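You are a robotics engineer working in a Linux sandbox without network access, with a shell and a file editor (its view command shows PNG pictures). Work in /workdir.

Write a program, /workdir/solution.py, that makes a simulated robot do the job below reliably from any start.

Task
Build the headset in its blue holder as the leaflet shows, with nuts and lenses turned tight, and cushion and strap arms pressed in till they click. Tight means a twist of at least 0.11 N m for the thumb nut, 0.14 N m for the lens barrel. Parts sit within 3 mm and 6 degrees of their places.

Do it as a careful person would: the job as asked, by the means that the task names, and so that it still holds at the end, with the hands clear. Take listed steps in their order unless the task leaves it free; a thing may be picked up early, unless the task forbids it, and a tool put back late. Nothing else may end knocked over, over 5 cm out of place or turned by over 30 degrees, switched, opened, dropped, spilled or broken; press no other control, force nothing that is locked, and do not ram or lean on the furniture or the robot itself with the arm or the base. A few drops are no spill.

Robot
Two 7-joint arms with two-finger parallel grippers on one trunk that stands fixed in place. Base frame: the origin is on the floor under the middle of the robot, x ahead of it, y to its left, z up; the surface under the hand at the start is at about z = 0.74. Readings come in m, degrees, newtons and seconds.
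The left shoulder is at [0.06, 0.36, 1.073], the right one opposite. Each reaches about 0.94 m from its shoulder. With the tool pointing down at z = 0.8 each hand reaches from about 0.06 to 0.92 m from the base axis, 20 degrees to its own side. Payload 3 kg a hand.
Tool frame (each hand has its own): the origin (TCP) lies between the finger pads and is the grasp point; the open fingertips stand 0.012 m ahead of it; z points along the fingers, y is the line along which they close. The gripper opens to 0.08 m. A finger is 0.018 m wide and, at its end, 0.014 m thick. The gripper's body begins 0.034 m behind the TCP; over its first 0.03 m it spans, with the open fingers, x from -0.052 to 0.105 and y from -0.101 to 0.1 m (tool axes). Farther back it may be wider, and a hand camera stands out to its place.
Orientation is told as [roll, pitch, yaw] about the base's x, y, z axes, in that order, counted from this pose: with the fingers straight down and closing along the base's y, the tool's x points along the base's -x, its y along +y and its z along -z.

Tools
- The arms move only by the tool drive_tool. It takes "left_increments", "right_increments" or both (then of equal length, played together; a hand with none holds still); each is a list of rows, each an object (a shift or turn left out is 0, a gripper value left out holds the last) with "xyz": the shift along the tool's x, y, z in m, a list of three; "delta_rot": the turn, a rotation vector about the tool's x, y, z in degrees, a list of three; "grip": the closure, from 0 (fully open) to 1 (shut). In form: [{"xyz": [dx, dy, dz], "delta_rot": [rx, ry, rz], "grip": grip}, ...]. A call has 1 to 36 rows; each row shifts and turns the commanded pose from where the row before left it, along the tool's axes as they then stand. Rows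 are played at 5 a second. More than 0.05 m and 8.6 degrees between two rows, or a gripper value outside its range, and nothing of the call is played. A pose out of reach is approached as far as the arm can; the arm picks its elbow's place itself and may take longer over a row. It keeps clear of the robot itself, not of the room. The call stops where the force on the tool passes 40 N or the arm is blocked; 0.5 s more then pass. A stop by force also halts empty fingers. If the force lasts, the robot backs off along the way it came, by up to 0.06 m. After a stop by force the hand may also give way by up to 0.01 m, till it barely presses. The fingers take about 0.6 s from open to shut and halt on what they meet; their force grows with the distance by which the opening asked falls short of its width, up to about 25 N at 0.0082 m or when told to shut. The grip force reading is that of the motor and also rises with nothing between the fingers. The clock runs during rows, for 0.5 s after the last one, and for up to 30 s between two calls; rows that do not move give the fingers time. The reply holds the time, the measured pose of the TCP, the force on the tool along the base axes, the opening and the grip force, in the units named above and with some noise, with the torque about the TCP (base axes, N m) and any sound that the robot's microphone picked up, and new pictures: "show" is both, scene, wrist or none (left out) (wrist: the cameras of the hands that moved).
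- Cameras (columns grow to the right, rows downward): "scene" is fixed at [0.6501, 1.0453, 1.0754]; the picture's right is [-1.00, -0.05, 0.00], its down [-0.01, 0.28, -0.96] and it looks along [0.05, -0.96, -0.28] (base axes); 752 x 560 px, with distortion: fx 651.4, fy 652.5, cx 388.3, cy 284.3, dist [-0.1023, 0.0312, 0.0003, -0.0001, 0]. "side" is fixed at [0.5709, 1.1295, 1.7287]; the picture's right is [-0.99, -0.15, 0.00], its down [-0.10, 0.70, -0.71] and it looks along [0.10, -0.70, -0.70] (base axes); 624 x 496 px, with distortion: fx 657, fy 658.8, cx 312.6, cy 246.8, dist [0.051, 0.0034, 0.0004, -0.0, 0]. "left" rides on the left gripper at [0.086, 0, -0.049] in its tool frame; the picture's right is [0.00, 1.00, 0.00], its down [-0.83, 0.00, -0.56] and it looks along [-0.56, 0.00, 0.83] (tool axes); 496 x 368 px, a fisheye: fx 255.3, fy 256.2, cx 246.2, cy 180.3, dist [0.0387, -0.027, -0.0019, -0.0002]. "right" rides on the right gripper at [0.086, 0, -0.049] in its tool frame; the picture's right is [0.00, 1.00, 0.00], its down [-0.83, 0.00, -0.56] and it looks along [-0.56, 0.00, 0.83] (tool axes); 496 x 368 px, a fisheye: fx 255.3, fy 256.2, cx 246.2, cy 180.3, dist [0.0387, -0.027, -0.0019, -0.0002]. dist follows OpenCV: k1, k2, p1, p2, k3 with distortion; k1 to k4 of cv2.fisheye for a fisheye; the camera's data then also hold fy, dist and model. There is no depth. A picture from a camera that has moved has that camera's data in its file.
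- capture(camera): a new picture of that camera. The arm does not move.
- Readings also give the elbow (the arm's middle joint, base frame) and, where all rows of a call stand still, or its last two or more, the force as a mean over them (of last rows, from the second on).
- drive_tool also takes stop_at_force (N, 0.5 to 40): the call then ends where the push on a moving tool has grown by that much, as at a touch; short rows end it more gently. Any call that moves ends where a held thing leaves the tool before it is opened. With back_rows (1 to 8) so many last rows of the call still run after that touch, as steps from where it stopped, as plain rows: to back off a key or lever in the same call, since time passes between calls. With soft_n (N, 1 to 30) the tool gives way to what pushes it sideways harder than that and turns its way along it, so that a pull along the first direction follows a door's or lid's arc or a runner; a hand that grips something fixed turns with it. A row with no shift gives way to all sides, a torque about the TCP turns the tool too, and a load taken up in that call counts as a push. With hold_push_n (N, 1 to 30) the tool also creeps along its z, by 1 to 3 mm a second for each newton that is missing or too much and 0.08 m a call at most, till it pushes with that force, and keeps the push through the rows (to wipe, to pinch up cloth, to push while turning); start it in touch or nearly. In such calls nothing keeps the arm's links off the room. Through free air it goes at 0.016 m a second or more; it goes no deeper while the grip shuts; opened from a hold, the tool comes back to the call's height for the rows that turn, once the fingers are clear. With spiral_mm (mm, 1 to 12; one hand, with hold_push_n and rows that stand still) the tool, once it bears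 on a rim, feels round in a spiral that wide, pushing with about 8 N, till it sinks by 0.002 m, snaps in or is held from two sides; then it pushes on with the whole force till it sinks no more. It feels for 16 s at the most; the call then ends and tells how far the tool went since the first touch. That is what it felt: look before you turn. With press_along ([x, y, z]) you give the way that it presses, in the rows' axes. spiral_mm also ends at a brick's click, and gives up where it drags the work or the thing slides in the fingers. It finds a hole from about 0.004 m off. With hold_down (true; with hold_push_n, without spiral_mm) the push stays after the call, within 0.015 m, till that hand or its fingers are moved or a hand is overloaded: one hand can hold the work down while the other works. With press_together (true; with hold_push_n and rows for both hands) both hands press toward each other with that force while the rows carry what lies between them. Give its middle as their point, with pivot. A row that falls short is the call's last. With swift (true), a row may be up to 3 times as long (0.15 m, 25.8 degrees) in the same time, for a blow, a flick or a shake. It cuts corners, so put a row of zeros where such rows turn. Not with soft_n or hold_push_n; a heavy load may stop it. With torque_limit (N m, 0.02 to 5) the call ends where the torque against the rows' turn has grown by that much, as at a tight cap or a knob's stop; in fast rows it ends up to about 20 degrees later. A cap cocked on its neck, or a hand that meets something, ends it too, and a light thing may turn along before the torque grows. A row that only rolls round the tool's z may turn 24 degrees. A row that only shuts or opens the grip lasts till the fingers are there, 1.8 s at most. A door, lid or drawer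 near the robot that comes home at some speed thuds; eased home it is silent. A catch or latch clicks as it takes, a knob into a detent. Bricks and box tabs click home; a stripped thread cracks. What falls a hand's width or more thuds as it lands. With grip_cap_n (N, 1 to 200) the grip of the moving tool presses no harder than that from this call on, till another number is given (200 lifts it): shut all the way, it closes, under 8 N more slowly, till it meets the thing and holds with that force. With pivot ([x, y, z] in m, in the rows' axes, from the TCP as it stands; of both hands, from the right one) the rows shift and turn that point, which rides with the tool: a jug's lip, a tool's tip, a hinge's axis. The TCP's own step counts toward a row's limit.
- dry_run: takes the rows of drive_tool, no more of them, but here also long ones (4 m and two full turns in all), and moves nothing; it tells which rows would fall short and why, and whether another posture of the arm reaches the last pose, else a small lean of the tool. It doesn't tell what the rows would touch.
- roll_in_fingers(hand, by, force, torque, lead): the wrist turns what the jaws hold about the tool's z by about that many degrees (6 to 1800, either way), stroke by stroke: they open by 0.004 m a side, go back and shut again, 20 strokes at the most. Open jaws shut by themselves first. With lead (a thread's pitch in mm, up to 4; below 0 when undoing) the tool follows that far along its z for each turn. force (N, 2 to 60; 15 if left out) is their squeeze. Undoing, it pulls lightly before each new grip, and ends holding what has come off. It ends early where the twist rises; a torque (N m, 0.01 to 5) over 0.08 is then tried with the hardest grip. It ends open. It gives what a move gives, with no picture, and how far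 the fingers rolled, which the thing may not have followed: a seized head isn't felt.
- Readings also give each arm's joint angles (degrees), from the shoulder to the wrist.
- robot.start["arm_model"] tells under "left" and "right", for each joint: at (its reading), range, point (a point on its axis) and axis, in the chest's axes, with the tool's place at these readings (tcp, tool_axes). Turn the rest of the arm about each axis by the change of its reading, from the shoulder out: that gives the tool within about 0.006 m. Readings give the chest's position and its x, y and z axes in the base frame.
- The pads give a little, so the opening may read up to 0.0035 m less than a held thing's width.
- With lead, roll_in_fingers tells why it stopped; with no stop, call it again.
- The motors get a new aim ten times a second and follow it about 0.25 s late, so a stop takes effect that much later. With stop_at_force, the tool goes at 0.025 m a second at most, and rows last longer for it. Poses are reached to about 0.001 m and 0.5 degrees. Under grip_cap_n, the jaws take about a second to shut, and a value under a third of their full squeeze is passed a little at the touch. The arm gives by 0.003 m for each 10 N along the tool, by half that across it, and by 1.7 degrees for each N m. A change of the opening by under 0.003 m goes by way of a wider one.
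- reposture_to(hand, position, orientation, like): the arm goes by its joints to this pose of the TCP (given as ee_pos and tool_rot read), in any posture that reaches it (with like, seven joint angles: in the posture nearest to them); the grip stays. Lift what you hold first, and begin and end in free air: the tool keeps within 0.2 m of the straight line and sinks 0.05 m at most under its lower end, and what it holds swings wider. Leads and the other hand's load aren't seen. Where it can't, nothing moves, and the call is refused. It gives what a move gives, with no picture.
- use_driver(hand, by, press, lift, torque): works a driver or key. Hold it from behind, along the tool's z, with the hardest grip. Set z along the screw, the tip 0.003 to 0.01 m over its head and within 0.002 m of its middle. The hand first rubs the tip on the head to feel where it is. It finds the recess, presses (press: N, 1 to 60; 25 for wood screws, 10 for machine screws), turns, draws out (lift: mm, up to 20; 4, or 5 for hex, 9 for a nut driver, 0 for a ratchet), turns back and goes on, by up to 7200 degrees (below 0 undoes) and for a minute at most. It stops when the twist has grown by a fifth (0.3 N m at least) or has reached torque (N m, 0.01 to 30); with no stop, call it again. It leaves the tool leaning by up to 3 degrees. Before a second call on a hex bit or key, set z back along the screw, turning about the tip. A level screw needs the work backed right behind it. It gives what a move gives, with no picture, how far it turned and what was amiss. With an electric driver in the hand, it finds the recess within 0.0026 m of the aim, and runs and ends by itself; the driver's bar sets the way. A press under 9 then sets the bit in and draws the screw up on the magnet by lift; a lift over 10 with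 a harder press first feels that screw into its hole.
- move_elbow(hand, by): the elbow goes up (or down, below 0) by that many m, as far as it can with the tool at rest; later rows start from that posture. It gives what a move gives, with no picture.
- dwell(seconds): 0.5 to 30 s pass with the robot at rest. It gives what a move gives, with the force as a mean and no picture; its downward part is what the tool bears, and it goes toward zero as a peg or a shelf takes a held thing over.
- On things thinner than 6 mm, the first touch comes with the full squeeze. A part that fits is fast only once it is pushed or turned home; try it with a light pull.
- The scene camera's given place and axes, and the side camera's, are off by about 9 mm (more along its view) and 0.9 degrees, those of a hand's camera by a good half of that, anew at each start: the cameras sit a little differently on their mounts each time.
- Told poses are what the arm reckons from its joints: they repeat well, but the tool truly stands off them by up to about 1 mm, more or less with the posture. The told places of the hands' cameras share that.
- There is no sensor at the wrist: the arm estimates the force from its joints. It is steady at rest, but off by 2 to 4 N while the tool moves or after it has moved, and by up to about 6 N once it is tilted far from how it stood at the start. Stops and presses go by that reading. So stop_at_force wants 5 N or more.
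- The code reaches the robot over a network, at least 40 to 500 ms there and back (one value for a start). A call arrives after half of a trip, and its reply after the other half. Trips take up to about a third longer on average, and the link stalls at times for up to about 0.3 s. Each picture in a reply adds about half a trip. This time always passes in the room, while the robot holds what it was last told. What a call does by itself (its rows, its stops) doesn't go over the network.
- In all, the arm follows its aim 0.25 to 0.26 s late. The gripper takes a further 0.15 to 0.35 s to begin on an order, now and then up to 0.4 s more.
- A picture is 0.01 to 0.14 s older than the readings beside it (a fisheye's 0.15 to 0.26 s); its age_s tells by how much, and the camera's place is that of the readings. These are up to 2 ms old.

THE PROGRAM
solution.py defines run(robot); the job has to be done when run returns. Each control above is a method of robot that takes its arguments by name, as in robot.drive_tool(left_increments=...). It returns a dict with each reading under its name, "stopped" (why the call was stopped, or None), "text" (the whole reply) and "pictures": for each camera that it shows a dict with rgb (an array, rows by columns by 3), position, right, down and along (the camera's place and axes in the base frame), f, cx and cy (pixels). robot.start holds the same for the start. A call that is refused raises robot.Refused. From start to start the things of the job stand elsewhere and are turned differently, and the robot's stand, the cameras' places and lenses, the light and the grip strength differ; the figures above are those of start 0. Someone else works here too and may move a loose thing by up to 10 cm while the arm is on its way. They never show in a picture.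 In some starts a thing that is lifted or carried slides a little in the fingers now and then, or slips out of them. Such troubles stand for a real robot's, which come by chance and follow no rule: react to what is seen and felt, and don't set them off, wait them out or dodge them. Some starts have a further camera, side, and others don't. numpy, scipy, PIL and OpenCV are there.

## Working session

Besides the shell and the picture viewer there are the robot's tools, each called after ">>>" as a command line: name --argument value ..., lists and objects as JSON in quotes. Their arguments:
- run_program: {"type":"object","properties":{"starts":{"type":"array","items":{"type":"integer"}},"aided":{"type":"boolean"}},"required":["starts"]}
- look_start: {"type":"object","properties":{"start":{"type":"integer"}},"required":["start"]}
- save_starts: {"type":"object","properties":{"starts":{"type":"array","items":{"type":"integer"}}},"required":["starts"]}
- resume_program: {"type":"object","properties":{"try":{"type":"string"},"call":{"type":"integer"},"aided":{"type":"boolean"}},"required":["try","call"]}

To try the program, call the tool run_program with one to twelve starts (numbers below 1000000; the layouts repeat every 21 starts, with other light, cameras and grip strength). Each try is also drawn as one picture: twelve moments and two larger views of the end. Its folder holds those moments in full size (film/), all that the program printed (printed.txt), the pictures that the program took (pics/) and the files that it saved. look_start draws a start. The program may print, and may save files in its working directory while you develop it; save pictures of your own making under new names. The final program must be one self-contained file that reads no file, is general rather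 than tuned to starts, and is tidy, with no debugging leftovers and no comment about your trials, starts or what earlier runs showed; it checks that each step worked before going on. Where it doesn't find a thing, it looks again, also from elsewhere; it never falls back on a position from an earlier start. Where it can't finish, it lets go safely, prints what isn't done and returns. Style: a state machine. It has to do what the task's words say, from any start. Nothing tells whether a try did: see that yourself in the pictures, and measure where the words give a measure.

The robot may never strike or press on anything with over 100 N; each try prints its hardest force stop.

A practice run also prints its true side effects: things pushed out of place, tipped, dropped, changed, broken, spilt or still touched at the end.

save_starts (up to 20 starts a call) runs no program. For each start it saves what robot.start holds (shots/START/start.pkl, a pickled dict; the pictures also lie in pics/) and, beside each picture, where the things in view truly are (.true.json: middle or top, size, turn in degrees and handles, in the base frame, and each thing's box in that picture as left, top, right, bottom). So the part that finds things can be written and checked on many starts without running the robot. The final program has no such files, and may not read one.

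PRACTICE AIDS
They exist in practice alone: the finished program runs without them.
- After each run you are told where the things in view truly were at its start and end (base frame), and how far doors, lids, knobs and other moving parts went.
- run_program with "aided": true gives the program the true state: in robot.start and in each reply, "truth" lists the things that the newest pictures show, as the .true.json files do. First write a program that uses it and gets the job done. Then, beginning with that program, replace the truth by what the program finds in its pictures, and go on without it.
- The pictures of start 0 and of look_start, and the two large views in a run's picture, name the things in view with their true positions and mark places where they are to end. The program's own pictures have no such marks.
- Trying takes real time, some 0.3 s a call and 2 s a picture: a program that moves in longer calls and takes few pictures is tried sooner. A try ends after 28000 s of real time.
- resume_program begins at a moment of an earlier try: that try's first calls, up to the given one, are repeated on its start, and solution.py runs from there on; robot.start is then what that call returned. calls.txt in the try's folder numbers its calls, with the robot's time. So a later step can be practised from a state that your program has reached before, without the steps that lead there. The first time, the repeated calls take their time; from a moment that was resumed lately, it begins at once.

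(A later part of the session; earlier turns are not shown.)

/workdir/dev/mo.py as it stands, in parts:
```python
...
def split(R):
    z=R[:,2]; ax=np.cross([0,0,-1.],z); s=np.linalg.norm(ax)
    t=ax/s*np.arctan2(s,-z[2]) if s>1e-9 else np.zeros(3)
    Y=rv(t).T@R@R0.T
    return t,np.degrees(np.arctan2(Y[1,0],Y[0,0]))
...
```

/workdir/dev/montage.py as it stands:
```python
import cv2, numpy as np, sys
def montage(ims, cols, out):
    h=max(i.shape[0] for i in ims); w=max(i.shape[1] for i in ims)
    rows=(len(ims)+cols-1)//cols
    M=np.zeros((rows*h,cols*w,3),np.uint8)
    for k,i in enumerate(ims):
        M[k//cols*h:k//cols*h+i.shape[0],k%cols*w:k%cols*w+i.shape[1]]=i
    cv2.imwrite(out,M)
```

View /workdir/v/end077.png

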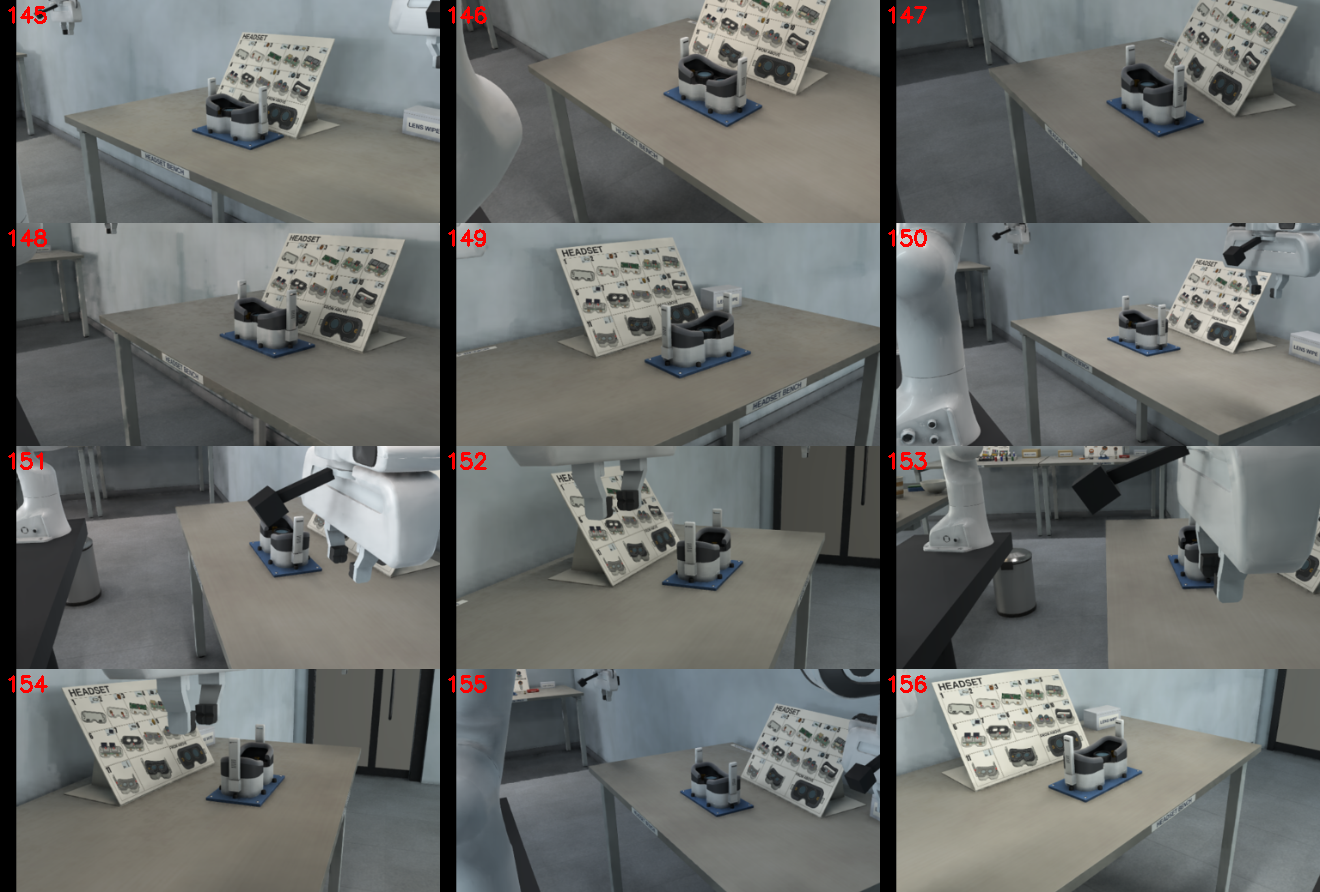

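>>> run_program --starts '[157,158,159,160,161,162,163,164,165,166,167,168]' --aided false

```text
start 157: the program ran to its end; ended at 1032 s after 429 calls; force stops 0; side effects: none; picture: runs/078_start157/film.png
truly, at the start (base frame, m): main board middle [0.778, 0.155, 0.746], turned 80.0 degrees; flat battery middle [0.57, 0.148, 0.745], turned -77.0 degrees; cooling fan middle [0.652, 0.27, 0.745], turned 164.0 degrees; screen carrier middle [0.879, 0.313, 0.749], turned 171.0 degrees; visor housing middle [0.907, -0.366, 0.757], turned 173.0 degrees; camera module middle [0.548, -0.02, 0.748], turned -125.0 degrees; eye screen middle [0.717, 0.439, 0.745], turned -128.0 degrees; camera module middle [0.73, 0.312, 0.748], turned -27.0 degrees; eye screen middle [0.57, 0.238, 0.745], turned 80.0 degrees; thumb nut middle [0.722, -0.213, 0.748], turned 5.0 degrees; lens barrel middle [0.82, -0.246, 0.751], turned -72.0 degrees; strap arm middle [0.588, -0.079, 0.745], turned 90.0 degrees; thumb nut middle [0.535, -0.301, 0.748], turned 86.0 degrees; lens barrel middle [0.623, -0.289, 0.751], turned -63.0 degrees; strap arm middle [0.64, -0.025, 0.745], turned -88.0 degrees; face cushion middle [0.657, -0.439, 0.767], turned 45.0 degrees
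truly, at the end (base frame, m): main board middle [0.766, -0.05, 0.762], turned -90.0 degrees; flat battery middle [0.766, -0.011, 0.763], turned -90.0 degrees; cooling fan middle [0.766, -0.089, 0.763], turned 0.0 degrees; screen carrier middle [0.766, -0.05, 0.767], turned -90.0 degrees; visor housing middle [0.76, -0.05, 0.779], turned -90.0 degrees; camera module middle [0.726, -0.003, 0.76], turned 90.0 degrees; eye screen middle [0.767, -0.082, 0.778], turned 90.0 degrees; camera module middle [0.726, -0.097, 0.76], turned 90.0 degrees; eye screen middle [0.767, -0.019, 0.778], turned 90.0 degrees; thumb nut middle [0.76, 0.023, 0.796], turned -119.0 degrees; lens barrel middle [0.767, -0.082, 0.797], turned -87.0 degrees; strap arm middle [0.76, -0.149, 0.833], turned 90.0 degrees; thumb nut middle [0.76, -0.123, 0.796], turned 139.0 degrees; lens barrel middle [0.767, -0.018, 0.797], turned -2.0 degrees; strap arm middle [0.76, 0.05, 0.833], turned -90.0 degrees; face cushion middle [0.76, -0.05, 0.818], turned -90.0 degrees
The headset is built.

start 158: the program ran to its end; ended at 1301 s after 446 calls; force stops 0; side effects: none; picture: runs/078_start158/film.png
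truly, at the start (base frame, m): main board middle [0.623, 0.303, 0.746], turned 178.0 degrees; flat battery middle [0.682, 0.196, 0.745], turned 105.0 degrees; cooling fan middle [0.594, 0.439, 0.745], turned 83.0 degrees; screen carrier middle [0.874, 0.374, 0.749], turned -176.0 degrees; visor housing middle [0.858, -0.378, 0.757], turned 2.0 degrees; camera module middle [0.78, 0.288, 0.748], turned 65.0 degrees; eye screen middle [0.748, 0.462, 0.745], turned 90.0 degrees; camera module middle [0.522, 0.099, 0.748], turned -64.0 degrees; eye screen middle [0.577, 0.173, 0.745], turned 86.0 degrees; thumb nut middle [0.872, -0.061, 0.748], turned -94.0 degrees; lens barrel middle [0.565, -0.257, 0.751], turned -163.0 degrees; strap arm middle [0.577, 0.026, 0.745], turned 105.0 degrees; thumb nut middle [0.653, -0.444, 0.748], turned 13.0 degrees; lens barrel middle [0.619, -0.526, 0.751], turned 81.0 degrees; strap arm middle [0.646, 0.09, 0.745], turned -88.0 degrees; face cushion middle [0.745, -0.232, 0.767], turned 164.0 degrees
truly, at the end (base frame, m): main board middle [0.766, -0.001, 0.762], turned -89.0 degrees; flat battery middle [0.766, 0.038, 0.763], turned 91.0 degrees; cooling fan middle [0.766, -0.041, 0.763], turned -89.0 degrees; screen carrier middle [0.766, -0.001, 0.767], turned -89.0 degrees; visor housing middle [0.76, 0.0, 0.779], turned -89.0 degrees; camera module middle [0.726, 0.046, 0.76], turned 1.0 degrees; eye screen middle [0.767, -0.033, 0.778], turned -89.0 degrees; camera module middle [0.727, -0.048, 0.76], turned -179.0 degrees; eye screen middle [0.767, 0.03, 0.778], turned 91.0 degrees; thumb nut middle [0.759, 0.073, 0.796], turned 125.0 degrees; lens barrel middle [0.767, 0.032, 0.797], turned 74.0 degrees; strap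 arm middle [0.759, 0.099, 0.833], turned -89.0 degrees; thumb nut middle [0.761, -0.073, 0.796], turned 52.0 degrees; lens barrel middle [0.767, -0.032, 0.797], turned 128.0 degrees; strap arm middle [0.762, -0.1, 0.833], turned 91.0 degrees; face cushion middle [0.76, 0.0, 0.818], turned -89.0 degrees
The strap arm slipped out of the fingers; looking for it.
The headset is built.

start 159: the program ran to its end; ended at 947 s after 413 calls; force stops 0; side effects: none; picture: runs/078_start159/film.png
truly, at the start (base frame, m): main board middle [0.721, 0.134, 0.746], turned -9.0 degrees; flat battery middle [0.586, 0.087, 0.745], turned 148.0 degrees; cooling fan middle [0.658, 0.272, 0.745], turned -168.0 degrees; screen carrier middle [0.89, 0.28, 0.749], turned 27.0 degrees; visor housing middle [0.932, -0.403, 0.757], turned 7.0 degrees; camera module middle [0.863, 0.042, 0.748], turned -126.0 degrees; eye screen middle [0.749, 0.351, 0.745], turned -73.0 degrees; camera module middle [0.574, 0.265, 0.748], turned 15.0 degrees; eye screen middle [0.565, 0.373, 0.745], turned -13.0 degrees; thumb nut middle [0.603, -0.17, 0.748], turned -143.0 degrees; lens barrel middle [0.604, -0.396, 0.751], turned 156.0 degrees; strap arm middle [0.556, -0.022, 0.745], turned 91.0 degrees; thumb nut middle [0.544, -0.323, 0.748], turned -1.0 degrees; lens barrel middle [0.629, -0.527, 0.751], turned 105.0 degrees; strap arm middle [0.662, -0.042, 0.745], turned -107.0 degrees; face cushion middle [0.741, -0.272, 0.767], turned -95.0 degrees
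truly, at the end (base frame, m): main board middle [0.765, -0.051, 0.762], turned -90.0 degrees; flat battery middle [0.765, -0.011, 0.763], turned 90.0 degrees; cooling fan middle [0.765, -0.089, 0.763], turned -180.0 degrees; screen carrier middle [0.766, -0.051, 0.767], turned -90.0 degrees; visor housing middle [0.76, -0.05, 0.779], turned -89.0 degrees; camera module middle [0.726, -0.098, 0.76], turned -90.0 degrees; eye screen middle [0.766, -0.082, 0.778], turned -180.0 degrees; camera module middle [0.726, -0.004, 0.76], turned -180.0 degrees; eye screen middle [0.766, -0.019, 0.778], turned -90.0 degrees; thumb nut middle [0.76, 0.022, 0.796], turned 86.0 degrees; lens barrel middle [0.767, -0.018, 0.797], turned -143.0 degrees; strap arm middle [0.759, 0.049, 0.833], turned -90.0 degrees; thumb nut middle [0.76, -0.124, 0.796], turned 48.0 degrees; lens barrel middle [0.767, -0.082, 0.797], turned 152.0 degrees; strap arm middle [0.761, -0.15, 0.833], turned 91.0 degrees; face cushion middle [0.76, -0.05, 0.818], turned -89.0 degrees
The headset is built.

start 160: the program ran to its end; ended at 902 s after 401 calls; force stops 0; side effects: none; picture: runs/078_start160/film.png
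truly, at the start (base frame, m): main board middle [0.771, 0.353, 0.746], turned -82.0 degrees; flat battery middle [0.647, 0.173, 0.745], turned -153.0 degrees; cooling fan middle [0.673, 0.426, 0.745], turned 166.0 degrees; screen carrier middle [0.878, 0.303, 0.749], turned 98.0 degrees; visor housing middle [0.896, -0.307, 0.757], turned 162.0 degrees; camera module middle [0.627, 0.366, 0.748], turned 172.0 degrees; eye screen middle [0.591, 0.248, 0.745], turned 74.0 degrees; camera module middle [0.557, 0.415, 0.748], turned 101.0 degrees; eye screen middle [0.682, 0.247, 0.745], turned -60.0 degrees; thumb nut middle [0.588, -0.138, 0.748], turned 87.0 degrees; lens barrel middle [0.576, -0.07, 0.751], turned 46.0 degrees; strap arm middle [0.562, 0.065, 0.745], turned 97.0 degrees; thumb nut middle [0.589, -0.407, 0.748], turned 169.0 degrees; lens barrel middle [0.54, -0.236, 0.751], turned 139.0 degrees; strap arm middle [0.667, -0.057, 0.745], turned -104.0 degrees; face cushion middle [0.687, -0.237, 0.767], turned 79.0 degrees
truly, at the end (base frame, m): main board middle [0.767, 0.05, 0.762], turned -89.0 degrees; flat battery middle [0.766, 0.089, 0.763], turned -89.0 degrees; cooling fan middle [0.767, 0.01, 0.763], turned 1.0 degrees; screen carrier middle [0.766, 0.05, 0.767], turned -89.0 degrees; visor housing middle [0.76, 0.049, 0.779], turned -89.0 degrees; camera module middle [0.726, 0.096, 0.76], turned 1.0 degrees; eye screen middle [0.767, 0.081, 0.778], turned 1.0 degrees; camera module middle [0.728, 0.001, 0.76], turned -89.0 degrees; eye screen middle [0.768, 0.018, 0.778], turned -179.0 degrees; thumb nut middle [0.759, 0.122, 0.796], turned -51.0 degrees; lens barrel middle [0.766, 0.082, 0.797], turned -72.0 degrees; strap arm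 middle [0.758, 0.149, 0.833], turned -89.0 degrees; thumb nut middle [0.761, -0.024, 0.796], turned -149.0 degrees; lens barrel middle [0.767, 0.018, 0.797], turned 5.0 degrees; strap arm middle [0.761, -0.05, 0.833], turned 91.0 degrees; face cushion middle [0.76, 0.049, 0.818], turned -89.0 degrees
The headset is built.

start 161: the program ran to its end; ended at 1020 s after 408 calls; force stops 0; side effects: none; picture: runs/078_start161/film.png
truly, at the start (base frame, m): main board middle [0.787, 0.157, 0.746], turned -68.0 degrees; flat battery middle [0.622, 0.179, 0.745], turned -20.0 degrees; cooling fan middle [0.556, 0.303, 0.745], turned -65.0 degrees; screen carrier middle [0.783, 0.367, 0.749], turned 39.0 degrees; visor housing middle [0.871, -0.332, 0.757], turned -90.0 degrees; camera module middle [0.88, 0.133, 0.748], turned -131.0 degrees; eye screen middle [0.661, 0.259, 0.745], turned 87.0 degrees; camera module middle [0.555, -0.089, 0.748], turned -178.0 degrees; eye screen middle [0.62, 0.382, 0.745], turned 57.0 degrees; thumb nut middle [0.57, -0.304, 0.748], turned 2.0 degrees; lens barrel middle [0.601, -0.181, 0.751], turned 152.0 degrees; strap arm middle [0.585, -0.002, 0.745], turned 109.0 degrees; thumb nut middle [0.543, -0.513, 0.748], turned -31.0 degrees; lens barrel middle [0.712, -0.221, 0.751], turned -27.0 degrees; strap arm middle [0.663, -0.005, 0.745], turned -86.0 degrees; face cushion middle [0.656, -0.397, 0.767], turned -98.0 degrees
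truly, at the end (base frame, m): main board middle [0.766, -0.05, 0.762], turned -89.0 degrees; flat battery middle [0.766, -0.011, 0.763], turned 91.0 degrees; cooling fan middle [0.767, -0.089, 0.763], turned -179.0 degrees; screen carrier middle [0.766, -0.05, 0.767], turned -89.0 degrees; visor housing middle [0.76, -0.05, 0.779], turned -89.0 degrees; camera module middle [0.727, -0.097, 0.76], turned -90.0 degrees; eye screen middle [0.767, -0.018, 0.778], turned 91.0 degrees; camera module middle [0.725, -0.003, 0.76], turned -178.0 degrees; eye screen middle [0.768, -0.081, 0.778], turned -89.0 degrees; thumb nut middle [0.759, 0.023, 0.796], turned -124.0 degrees; lens barrel middle [0.767, -0.082, 0.797], turned -162.0 degrees; strap arm middle [0.761, -0.149, 0.833], turned 91.0 degrees; thumb nut middle [0.761, -0.123, 0.796], turned 30.0 degrees; lens barrel middle [0.767, -0.018, 0.797], turned 5.0 degrees; strap arm middle [0.759, 0.05, 0.833], turned -89.0 degrees; face cushion middle [0.76, -0.05, 0.818], turned -89.0 degrees
The headset is built.

start 162: the program ran to its end; ended at 953 s after 399 calls; force stops 0; side effects: none; picture: runs/078_start162/film.png
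truly, at the start (base frame, m): main board middle [0.768, 0.327, 0.746], turned -81.0 degrees; flat battery middle [0.626, 0.501, 0.745], turned -169.0 degrees; cooling fan middle [0.895, 0.106, 0.745], turned 162.0 degrees; screen carrier middle [0.877, 0.29, 0.749], turned 81.0 degrees; visor housing middle [0.849, -0.241, 0.757], turned -91.0 degrees; camera module middle [0.624, 0.248, 0.748], turned -21.0 degrees; eye screen middle [0.608, 0.163, 0.745], turned 166.0 degrees; camera module middle [0.543, 0.2, 0.748], turned 97.0 degrees; eye screen middle [0.688, 0.418, 0.745], turned -91.0 degrees; thumb nut middle [0.537, -0.409, 0.748], turned -71.0 degrees; lens barrel middle [0.603, -0.137, 0.751], turned -102.0 degrees; strap arm middle [0.589, -0.016, 0.745], turned 76.0 degrees; thumb nut middle [0.578, -0.281, 0.748], turned -177.0 degrees; lens barrel middle [0.661, -0.058, 0.751], turned 106.0 degrees; strap arm middle [0.673, 0.049, 0.745], turned -99.0 degrees; face cushion middle [0.71, -0.29, 0.767], turned -104.0 degrees
truly, at the end (base frame, m): main board middle [0.766, 0.049, 0.762], turned -89.0 degrees; flat battery middle [0.765, 0.088, 0.763], turned 90.0 degrees; cooling fan middle [0.766, 0.01, 0.763], turned 91.0 degrees; screen carrier middle [0.766, 0.05, 0.767], turned -89.0 degrees; visor housing middle [0.76, 0.049, 0.779], turned -89.0 degrees; camera module middle [0.727, 0.002, 0.76], turned -179.0 degrees; eye screen middle [0.768, 0.018, 0.778], turned -90.0 degrees; camera module middle [0.726, 0.096, 0.76], turned -89.0 degrees; eye screen middle [0.767, 0.081, 0.778], turned 90.0 degrees; thumb nut middle [0.761, -0.024, 0.796], turned -25.0 degrees; lens barrel middle [0.767, 0.081, 0.797], turned 140.0 degrees;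 strap arm middle [0.761, -0.051, 0.833], turned 91.0 degrees; thumb nut middle [0.759, 0.122, 0.796], turned 50.0 degrees; lens barrel middle [0.767, 0.017, 0.797], turned -27.0 degrees; strap arm middle [0.759, 0.148, 0.833], turned -89.0 degrees; face cushion middle [0.76, 0.049, 0.818], turned -89.0 degrees
The headset is built.

start 163: the program ran to its end; ended at 948 s after 393 calls; force stops 0; side effects: none; picture: runs/078_start163/film.png
truly, at the start (base frame, m): main board middle [0.741, 0.399, 0.746], turned -90.0 degrees; flat battery middle [0.873, 0.508, 0.745], turned 179.0 degrees; cooling fan middle [0.606, 0.397, 0.745], turned -67.0 degrees; screen carrier middle [0.941, 0.415, 0.749], turned 180.0 degrees; visor housing middle [0.823, -0.232, 0.757], turned -88.0 degrees; camera module middle [0.564, 0.267, 0.748], turned 96.0 degrees; eye screen middle [0.804, 0.59, 0.745], turned -135.0 degrees; camera module middle [0.59, 0.318, 0.748], turned 97.0 degrees; eye screen middle [0.654, 0.495, 0.745], turned 69.0 degrees; thumb nut middle [0.581, -0.076, 0.748], turned 164.0 degrees; lens barrel middle [0.591, 0.03, 0.751], turned 37.0 degrees; strap arm middle [0.584, 0.148, 0.745], turned 97.0 degrees; thumb nut middle [0.66, 0.025, 0.748], turned 146.0 degrees; lens barrel middle [0.584, -0.227, 0.751], turned 78.0 degrees; strap arm middle [0.658, 0.113, 0.745], turned -91.0 degrees; face cushion middle [0.699, -0.16, 0.767], turned -94.0 degrees
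truly, at the end (base frame, m): main board middle [0.767, 0.15, 0.762], turned -90.0 degrees; flat battery middle [0.766, 0.189, 0.763], turned -90.0 degrees; cooling fan middle [0.767, 0.11, 0.763], turned -180.0 degrees; screen carrier middle [0.767, 0.15, 0.767], turned -90.0 degrees; visor housing middle [0.76, 0.151, 0.779], turned -90.0 degrees; camera module middle [0.727, 0.197, 0.76], turned 0.0 degrees; eye screen middle [0.767, 0.182, 0.778], turned -90.0 degrees; camera module middle [0.727, 0.102, 0.76], turned -180.0 degrees; eye screen middle [0.768, 0.119, 0.778], turned 0.0 degrees; thumb nut middle [0.76, 0.223, 0.796], turned 37.0 degrees; lens barrel middle [0.767, 0.183, 0.797], turned -82.0 degrees; strap arm middle [0.76, 0.25, 0.833], turned -90.0 degrees; thumb nut middle [0.76, 0.077, 0.796], turned -20.0 degrees; lens barrel middle [0.767, 0.119, 0.797], turned -55.0 degrees; strap arm middle [0.76, 0.051, 0.833], turned 90.0 degrees; face cushion middle [0.76, 0.151, 0.818], turned -90.0 degrees
The eye screen slipped out of the fingers; looking for it.
The headset is built.

start 164: the program ran to its end; ended at 949 s after 412 calls; force stops 0; side effects: none; picture: runs/078_start164/film.png
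truly, at the start (base frame, m): main board middle [0.767, 0.261, 0.746], turned -74.0 degrees; flat battery middle [0.65, 0.471, 0.745], turned 149.0 degrees; cooling fan middle [0.623, 0.234, 0.745], turned 166.0 degrees; screen carrier middle [0.871, 0.288, 0.749], turned -93.0 degrees; visor housing middle [0.831, -0.207, 0.757], turned -85.0 degrees; camera module middle [0.539, 0.311, 0.748], turned -95.0 degrees; eye screen middle [0.67, 0.315, 0.745], turned -2.0 degrees; camera module middle [0.782, 0.407, 0.748], turned -11.0 degrees; eye screen middle [0.668, 0.394, 0.745], turned 70.0 degrees; thumb nut middle [0.675, -0.399, 0.748], turned 139.0 degrees; lens barrel middle [0.642, -0.077, 0.751], turned 85.0 degrees; strap arm middle [0.568, 0.075, 0.745], turned 105.0 degrees; thumb nut middle [0.528, -0.152, 0.748], turned 49.0 degrees; lens barrel middle [0.734, -0.39, 0.751], turned 91.0 degrees; strap arm middle [0.653, 0.05, 0.745], turned -80.0 degrees; face cushion middle [0.655, -0.195, 0.767], turned -169.0 degrees
truly, at the end (base frame, m): main board middle [0.766, 0.05, 0.762], turned -89.0 degrees; flat battery middle [0.765, 0.089, 0.763], turned 91.0 degrees; cooling fan middle [0.766, 0.011, 0.763], turned -180.0 degrees; screen carrier middle [0.766, 0.05, 0.767], turned -89.0 degrees; visor housing middle [0.76, 0.05, 0.779], turned -89.0 degrees; camera module middle [0.726, 0.096, 0.76], turned 1.0 degrees; eye screen middle [0.767, 0.082, 0.778], turned 0.0 degrees; camera module middle [0.727, 0.002, 0.76], turned 91.0 degrees; eye screen middle [0.767, 0.018, 0.778], turned 1.0 degrees; thumb nut middle [0.761, -0.023, 0.796], turned -157.0 degrees; lens barrel middle [0.767, 0.082, 0.797], turned -34.0 degrees; strap arm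 middle [0.762, -0.049, 0.833], turned 91.0 degrees; thumb nut middle [0.759, 0.123, 0.796], turned -69.0 degrees; lens barrel middle [0.768, 0.018, 0.797], turned -42.0 degrees; strap arm middle [0.759, 0.15, 0.833], turned -90.0 degrees; face cushion middle [0.76, 0.05, 0.818], turned -89.0 degrees
The headset is built.

start 165: the program ran to its end; ended at 1028 s after 422 calls; force stops 0; side effects: none; picture: runs/078_start165/film.png
truly, at the start (base frame, m): main board middle [0.76, 0.481, 0.746], turned 101.0 degrees; flat battery middle [0.713, 0.289, 0.745], turned 22.0 degrees; cooling fan middle [0.624, 0.553, 0.745], turned 135.0 degrees; screen carrier middle [0.876, 0.446, 0.749], turned -83.0 degrees; visor housing middle [0.839, -0.159, 0.757], turned -88.0 degrees; camera module middle [0.838, 0.266, 0.748], turned 169.0 degrees; eye screen middle [0.86, 0.147, 0.745], turned -146.0 degrees; camera module middle [0.814, 0.324, 0.748], turned -133.0 degrees; eye screen middle [0.626, 0.26, 0.745], turned 41.0 degrees; thumb nut middle [0.772, -0.367, 0.748], turned -41.0 degrees; lens barrel middle [0.654, -0.024, 0.751], turned 53.0 degrees; strap arm middle [0.587, 0.131, 0.745], turned 77.0 degrees; thumb nut middle [0.578, -0.022, 0.748], turned -106.0 degrees; lens barrel middle [0.604, -0.191, 0.751], turned -95.0 degrees; strap arm middle [0.66, 0.139, 0.745], turned -76.0 degrees; face cushion middle [0.71, -0.184, 0.767], turned -85.0 degrees
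truly, at the end (base frame, m): main board middle [0.767, 0.099, 0.762], turned -90.0 degrees; flat battery middle [0.767, 0.138, 0.763], turned 91.0 degrees; cooling fan middle [0.768, 0.061, 0.763], turned 0.0 degrees; screen carrier middle [0.767, 0.099, 0.767], turned -90.0 degrees; visor housing middle [0.761, 0.1, 0.779], turned -89.0 degrees; camera module middle [0.727, 0.052, 0.76], turned -180.0 degrees; eye screen middle [0.769, 0.067, 0.778], turned 90.0 degrees; camera module middle [0.727, 0.146, 0.76], turned 180.0 degrees; eye screen middle [0.768, 0.131, 0.778], turned 0.0 degrees; thumb nut middle [0.761, 0.026, 0.796], turned 93.0 degrees; lens barrel middle [0.767, 0.132, 0.797], turned -66.0 degrees; strap arm middle [0.76, 0.199, 0.833], turned -90.0 degrees; thumb nut middle [0.761, 0.172, 0.796], turned 116.0 degrees; lens barrel middle [0.768, 0.068, 0.797], turned 131.0 degrees; strap arm middle [0.762, 0.0, 0.833], turned 91.0 degrees; face cushion middle [0.761, 0.1, 0.818], turned -90.0 degrees
The headset is built.

start 166: the program ran to its end; ended at 1351 s after 484 calls; force stops 0; side effects: none; picture: runs/078_start166/film.png
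truly, at the start (base frame, m): main board middle [0.757, 0.241, 0.746], turned 95.0 degrees; flat battery middle [0.565, 0.148, 0.745], turned -177.0 degrees; cooling fan middle [0.637, 0.121, 0.745], turned 24.0 degrees; screen carrier middle [0.917, 0.274, 0.749], turned -33.0 degrees; visor housing middle [0.912, -0.446, 0.757], turned -108.0 degrees; camera module middle [0.68, 0.034, 0.748], turned -165.0 degrees; eye screen middle [0.77, 0.096, 0.745], turned -106.0 degrees; camera module middle [0.85, 0.372, 0.748], turned 35.0 degrees; eye screen middle [0.636, 0.204, 0.745], turned 49.0 degrees; thumb nut middle [0.579, -0.157, 0.748], turned -90.0 degrees; lens barrel middle [0.659, -0.454, 0.751], turned 147.0 degrees; strap arm middle [0.574, -0.069, 0.745], turned 84.0 degrees; thumb nut middle [0.6, -0.231, 0.748], turned -72.0 degrees; lens barrel middle [0.64, -0.354, 0.751], turned 105.0 degrees; strap arm middle [0.659, -0.104, 0.745], turned -84.0 degrees; face cushion middle [0.754, -0.269, 0.767], turned -99.0 degrees
truly, at the end (base frame, m): main board middle [0.766, -0.049, 0.762], turned -89.0 degrees; flat battery middle [0.766, -0.01, 0.763], turned -89.0 degrees; cooling fan middle [0.767, -0.088, 0.763], turned -89.0 degrees; screen carrier middle [0.766, -0.049, 0.767], turned -89.0 degrees; visor housing middle [0.76, -0.049, 0.779], turned -90.0 degrees; camera module middle [0.726, -0.003, 0.76], turned 179.0 degrees; eye screen middle [0.768, -0.08, 0.778], turned -179.0 degrees; camera module middle [0.728, -0.097, 0.76], turned 1.0 degrees; eye screen middle [0.767, -0.018, 0.778], turned 1.0 degrees; thumb nut middle [0.759, 0.023, 0.796], turned 164.0 degrees; lens barrel middle [0.767, -0.017, 0.797], turned -152.0 degrees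; strap arm middle [0.76, 0.051, 0.833], turned -89.0 degrees; thumb nut middle [0.761, -0.123, 0.796], turned -19.0 degrees; lens barrel middle [0.768, -0.081, 0.797], turned 151.0 degrees; strap arm middle [0.761, -0.148, 0.833], turned 91.0 degrees; face cushion middle [0.76, -0.049, 0.818], turned -90.0 degrees
The thumb nut slipped out of the fingers; looking for it.
The face cushion slipped out of the fingers; looking for it.
The headset is built.

start 167: the program ran to its end; ended at 997 s after 401 calls; force stops 0; side effects: none; picture: runs/078_start167/film.png
truly, at the start (base frame, m): main board middle [0.706, 0.314, 0.746], turned -171.0 degrees; flat battery middle [0.877, 0.081, 0.745], turned 22.0 degrees; cooling fan middle [0.836, 0.473, 0.745], turned -46.0 degrees; screen carrier middle [0.858, 0.23, 0.749], turned 75.0 degrees; visor housing middle [0.865, -0.279, 0.757], turned -64.0 degrees; camera module middle [0.615, 0.076, 0.748], turned 78.0 degrees; eye screen middle [0.562, 0.455, 0.745], turned 68.0 degrees; camera module middle [0.552, 0.311, 0.748], turned 137.0 degrees; eye screen middle [0.678, 0.179, 0.745], turned 162.0 degrees; thumb nut middle [0.648, -0.119, 0.748], turned 17.0 degrees; lens barrel middle [0.59, -0.399, 0.751], turned -23.0 degrees; strap arm middle [0.551, 0.033, 0.745], turned 87.0 degrees; thumb nut middle [0.71, -0.139, 0.748], turned -106.0 degrees; lens barrel middle [0.566, -0.161, 0.751], turned 148.0 degrees; strap arm middle [0.617, -0.031, 0.745], turned -108.0 degrees; face cushion middle [0.695, -0.302, 0.767], turned -93.0 degrees
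truly, at the end (base frame, m): main board middle [0.767, 0.0, 0.762], turned -90.0 degrees; flat battery middle [0.767, 0.039, 0.763], turned 91.0 degrees; cooling fan middle [0.767, -0.038, 0.763], turned -180.0 degrees; screen carrier middle [0.766, 0.0, 0.767], turned -90.0 degrees; visor housing middle [0.76, 0.0, 0.779], turned -89.0 degrees; camera module middle [0.727, -0.047, 0.76], turned 90.0 degrees; eye screen middle [0.768, -0.031, 0.778], turned 0.0 degrees; camera module middle [0.726, 0.047, 0.76], turned 1.0 degrees; eye screen middle [0.768, 0.032, 0.778], turned 90.0 degrees; thumb nut middle [0.76, 0.073, 0.796], turned 62.0 degrees; lens barrel middle [0.768, -0.031, 0.797], turned 23.0 degrees; strap arm middle [0.761, -0.099, 0.833], turned 90.0 degrees; lens barrel middle [0.767, 0.033, 0.797], turned 27.0 degrees; strap arm middle [0.759, 0.1, 0.833], turned -89.0 degrees; face cushion middle [0.76, 0.0, 0.818], turned -89.0 degrees
The headset is built.

start 168: the program ran to its end; ended at 1008 s after 403 calls; force stops 0; side effects: none; picture: runs/078_start168/film.png
truly, at the start (base frame, m): main board middle [0.671, 0.337, 0.746], turned -103.0 degrees; flat battery middle [0.632, 0.207, 0.745], turned -32.0 degrees; cooling fan middle [0.72, 0.484, 0.745], turned -41.0 degrees; screen carrier middle [0.821, 0.398, 0.749], turned -97.0 degrees; visor housing middle [0.836, -0.136, 0.757], turned -90.0 degrees; camera module middle [0.576, 0.368, 0.748], turned -146.0 degrees; eye screen middle [0.867, 0.177, 0.745], turned 85.0 degrees; camera module middle [0.529, 0.146, 0.748], turned 84.0 degrees; eye screen middle [0.804, 0.543, 0.745], turned 172.0 degrees; thumb nut middle [0.613, -0.008, 0.748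], turned 79.0 degrees; lens barrel middle [0.573, -0.287, 0.751], turned 104.0 degrees; strap arm middle [0.569, 0.094, 0.745], turned 93.0 degrees; thumb nut middle [0.835, 0.025, 0.749], turned -104.0 degrees; lens barrel middle [0.748, -0.367, 0.751], turned -144.0 degrees; strap arm middle [0.67, 0.033, 0.745], turned -85.0 degrees; face cushion middle [0.7, -0.175, 0.767], turned -92.0 degrees
truly, at the end (base frame, m): main board middle [0.767, 0.1, 0.762], turned -90.0 degrees; flat battery middle [0.766, 0.139, 0.763], turned -90.0 degrees; cooling fan middle [0.767, 0.061, 0.763], turned -180.0 degrees; screen carrier middle [0.767, 0.1, 0.767], turned -90.0 degrees; visor housing middle [0.761, 0.1, 0.779], turned -90.0 degrees; camera module middle [0.727, 0.053, 0.76], turned 0.0 degrees; eye screen middle [0.769, 0.068, 0.778], turned 0.0 degrees; eye screen middle [0.768, 0.132, 0.778], turned -180.0 degrees; thumb nut middle [0.761, 0.173, 0.796], turned -53.0 degrees; lens barrel middle [0.768, 0.068, 0.797], turned -30.0 degrees; strap arm middle [0.76, 0.2, 0.833], turned -90.0 degrees; thumb nut middle [0.761, 0.027, 0.796], turned 130.0 degrees; lens barrel middle [0.768, 0.132, 0.797], turned 96.0 degrees; strap arm middle [0.761, 0.001, 0.833], turned 90.0 degrees; face cushion middle [0.761, 0.1, 0.818], turned -90.0 degrees
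The headset is built.
```

```bash
cd /workdir && ls runs/078_start167/pics | wc -l; ls runs/078_start167/pics | tail -60 | tr '\n' ' '; echo; grep -n roll_in runs/078_start167/calls.txt; ls runs/078_start168/pics | head -90 | tr '\n' ' '; cat dev/show.py; cat runs/078_start167/pics/$(ls runs/078_start167/pics | grep json | tail -1)
```

```text
238
335_right.json 335_right.png 340_right.json 340_right.png 344_left.json 344_left.png 348_left.json 348_left.png 351_left.json 351_left.png 357_left.json 357_left.png 364_left.json 364_left.png 367_right.json 367_right.png 371_right.json 371_right.png 374_right.json 374_right.png 377_right.json 377_right.png 384_right.json 384_right.png 386_right.json 386_right.png 390_right.json 390_right.png 392_right.json 392_right.png 394_right.json 394_right.png 397_right.json 397_right.png 408_right.json 408_right.png 411_left.json 411_left.png 415_left.json 415_left.png 417_left.json 417_left.png 420_left.json 420_left.png 423_left.json 423_left.png 427_left.json 427_left.png 431_right.json 431_right.png 435_right.json 435_right.png 437_right.json 437_right.png 440_right.json 440_right.png 443_right.json 443_right.png 447_right.json 447_right.png 
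266:266 627.1 s roll_in_fingers
295:295 748.3 s roll_in_fingers
317:317 808.4 s roll_in_fingers
336:336 858.3 s roll_in_fingers
000_left.json 000_left.png 000_right.json 000_right.png 000_scene.json 000_scene.png 000_side.json 000_side.png 004_right.json 004_right.png 006_right.json 006_right.png 009_right.json 009_right.png 011_right.json 011_right.png 014_right.json 014_right.png 016_right.json 016_right.png 019_right.json 019_right.png 023_left.json 023_left.png 026_left.json 026_left.png 028_left.json 028_left.png 031_left.json 031_left.png 033_left.json 033_left.png 036_left.json 036_left.png 038_left.json 038_left.png 041_left.json 041_left.png 043_left.json 043_left.png 046_left.json 046_left.png 049_left.json 049_left.png 053_left.json 053_left.png 066_right.json 066_right.png 071_right.json 071_right.png 083_left.json 083_left.png 087_left.json 087_left.png 090_left.json 090_left.png 093_left.json 093_left.png 097_left.json 097_left.png 101_left.json 101_left.png 105_left.json 105_left.png 109_left.json 109_left.png 112_left.json 112_left.png 116_left.json 116_left.png 119_left.json 119_left.png 123_left.json 123_left.png 125_left.json 125_left.png 129_left.json 129_left.png 132_left.json 132_left.png 136_left.json 136_left.png 139_left.json 139_left.png 143_left.json 143_left.png 147_left.json 147_left.png 150_left.json 150_left.png import sys,cv2,numpy as np
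sys.path.insert(0,'/workdir/dev')
from montage import montage
# usage: show.py out cols scale files...
out,cols,sc=sys.argv[1],int(sys.argv[2]),float(sys.argv[3])
ims=[]
for f in sys.argv[4:]:
    crop=None
    if '@' in f: f,c=f.split('@'); crop=list(map(int,c.split(',')))
    im=cv2.imread(f)
    if crop: im=im[crop[1]:crop[3],crop[0]:crop[2]]
    im=cv2.resize(im,None,fx=sc,fy=sc,interpolation=cv2.INTER_CUBIC if sc>1 else cv2.INTER_AREA)
    cv2.putText(im,f.split('/')[-1][:-4],(3,12),0,0.45,(0,0,255),1)
    ims.append(im)
montage(ims,cols,out)
{"position": [0.7611, -0.2053, 0.8693], "right": [-1.0, -0.006, -0.0011], "down": [-0.0023, 0.1916, 0.9815], "along": [-0.0057, 0.9814, -0.1917], "f": 255.3, "cx": 246.2, "cy": 180.3, "fy": 256.2, "dist": [0.0387, -0.027, -0.0019, -0.0002], "model": "fisheye", "age_s": 0.228}
```

```bash
cd /workdir && ls runs/078_start167/pics | grep png | awk -F_ '$1>270' | tr '\n' ' '; P=runs/078_start167/pics; Q=runs/078_start168/pics; python3 dev/show.py v/a.png 3 0.9 $P/335_right.png $P/357_left.png $P/377_right.png $P/384_right.png $P/397_right.png $P/427_left.png; python3 dev/show.py v/b.png 3 0.9 $Q/097_left.png $Q/101_left.png $Q/116_left.png $Q/119_left.png $Q/123_left.png $Q/132_left.png
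```

```text
275_right.png 279_left.png 283_left.png 286_left.png 289_left.png 302_left.png 308_left.png 311_right.png 316_right.png 319_right.png 322_right.png 335_right.png 340_right.png 344_left.png 348_left.png 351_left.png 357_left.png 364_left.png 367_right.png 371_right.png 374_right.png 377_right.png 384_right.png 386_right.png 390_right.png 392_right.png 394_right.png 397_right.png 408_right.png 411_left.png 415_left.png 417_left.png 420_left.png 423_left.png 427_left.png 431_right.png 435_right.png 437_right.png 440_right.png 443_right.png 447_right.png 
```

View /workdir/v/a.png

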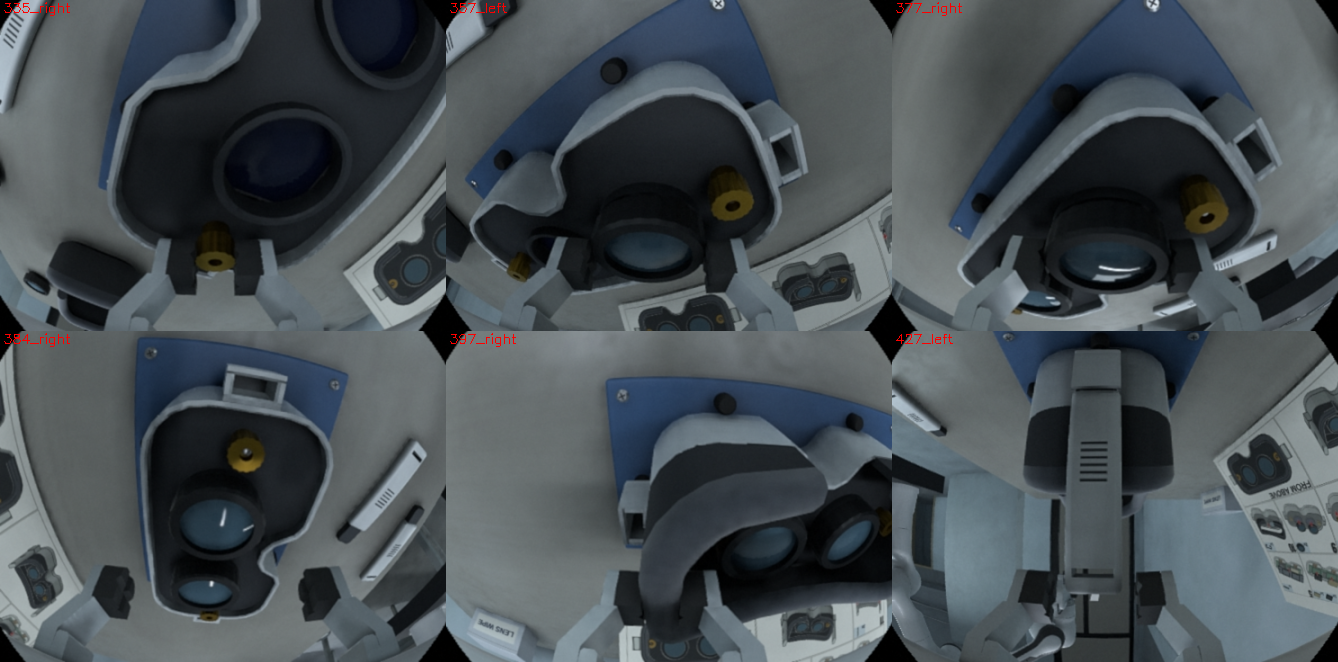

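View /workdir/v/b.png

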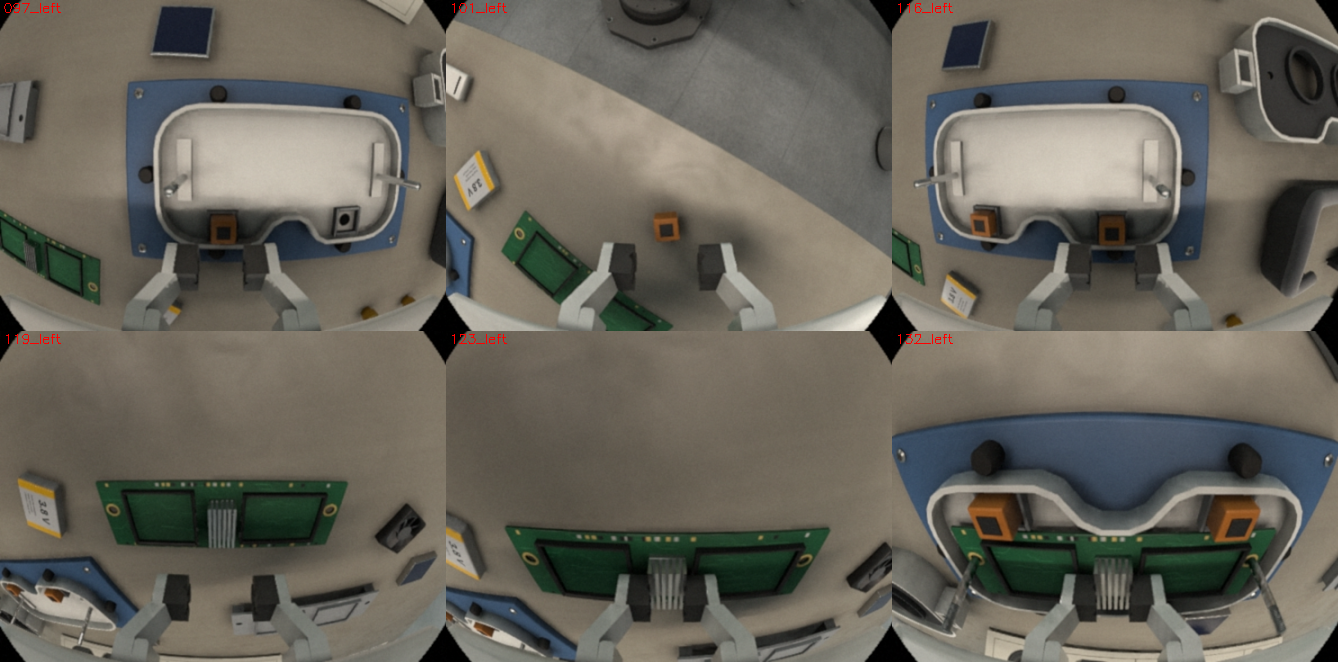

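```bash
cd /workdir && python3 - <<'P'
import glob,cv2,numpy as np,json
ims=[]
for s in range(157,169):
    f=sorted(glob.glob(f'runs/078_start{s}/film/11_*.png'))[0]
    im=cv2.imread(f); h,w=im.shape[:2]
    c=im[int(.2*h):int(.85*h),int(.05*w):int(.85*w)]
    c=cv2.resize(c,(440,int(440*c.shape[0]/c.shape[1])))
    cv2.putText(c,str(s),(5,22),0,.7,(0,0,255),2); ims.append(c)
cv2.imwrite('v/end078.png',np.vstack([np.hstack(ims[i:i+3]) for i in range(0,12,3)]))
fs=[f for f in sorted(glob.glob('runs/078_start168/pics/*.png')) if 195<int(f.split('/')[-1][:3])<275]
t=[]
for f in fs[:20]:
    im=cv2.resize(cv2.imread(f),None,fx=.55,fy=.55,interpolation=cv2.INTER_AREA); cv2.putText(im,f.split('/')[-1][:-4],(3,12),0,.45,(0,0,255),1); t.append(im)
while len(t)%5: t.append(0*t[0])
cv2.imwrite('v/b.png',np.vstack([np.hstack(t[i:i+5]) for i in range(0,len(t),5)]))
P
cmp solution.py runs/078_start168/solution.py && echo same; grep -n -E "open\(|import os|truth|start ?[0-9]|TODO|debug" solution.py; grep -h slipped runs/07[78]_start*/printed.txt | sort | uniq -c; grep -l slipped runs/07[78]_start*/printed.txt | wc -l
```

```text
same
      1 The eye screen slipped out of the fingers; looking for it.
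      1 The face cushion slipped out of the fingers; looking for it.
      1 The fan slipped out of the fingers; looking for it.
      1 The main board slipped out of the fingers; looking for it.
      2 The strap arm slipped out of the fingers; looking for it.
      2 The thumb nut slipped out of the fingers; looking for it.
7
```

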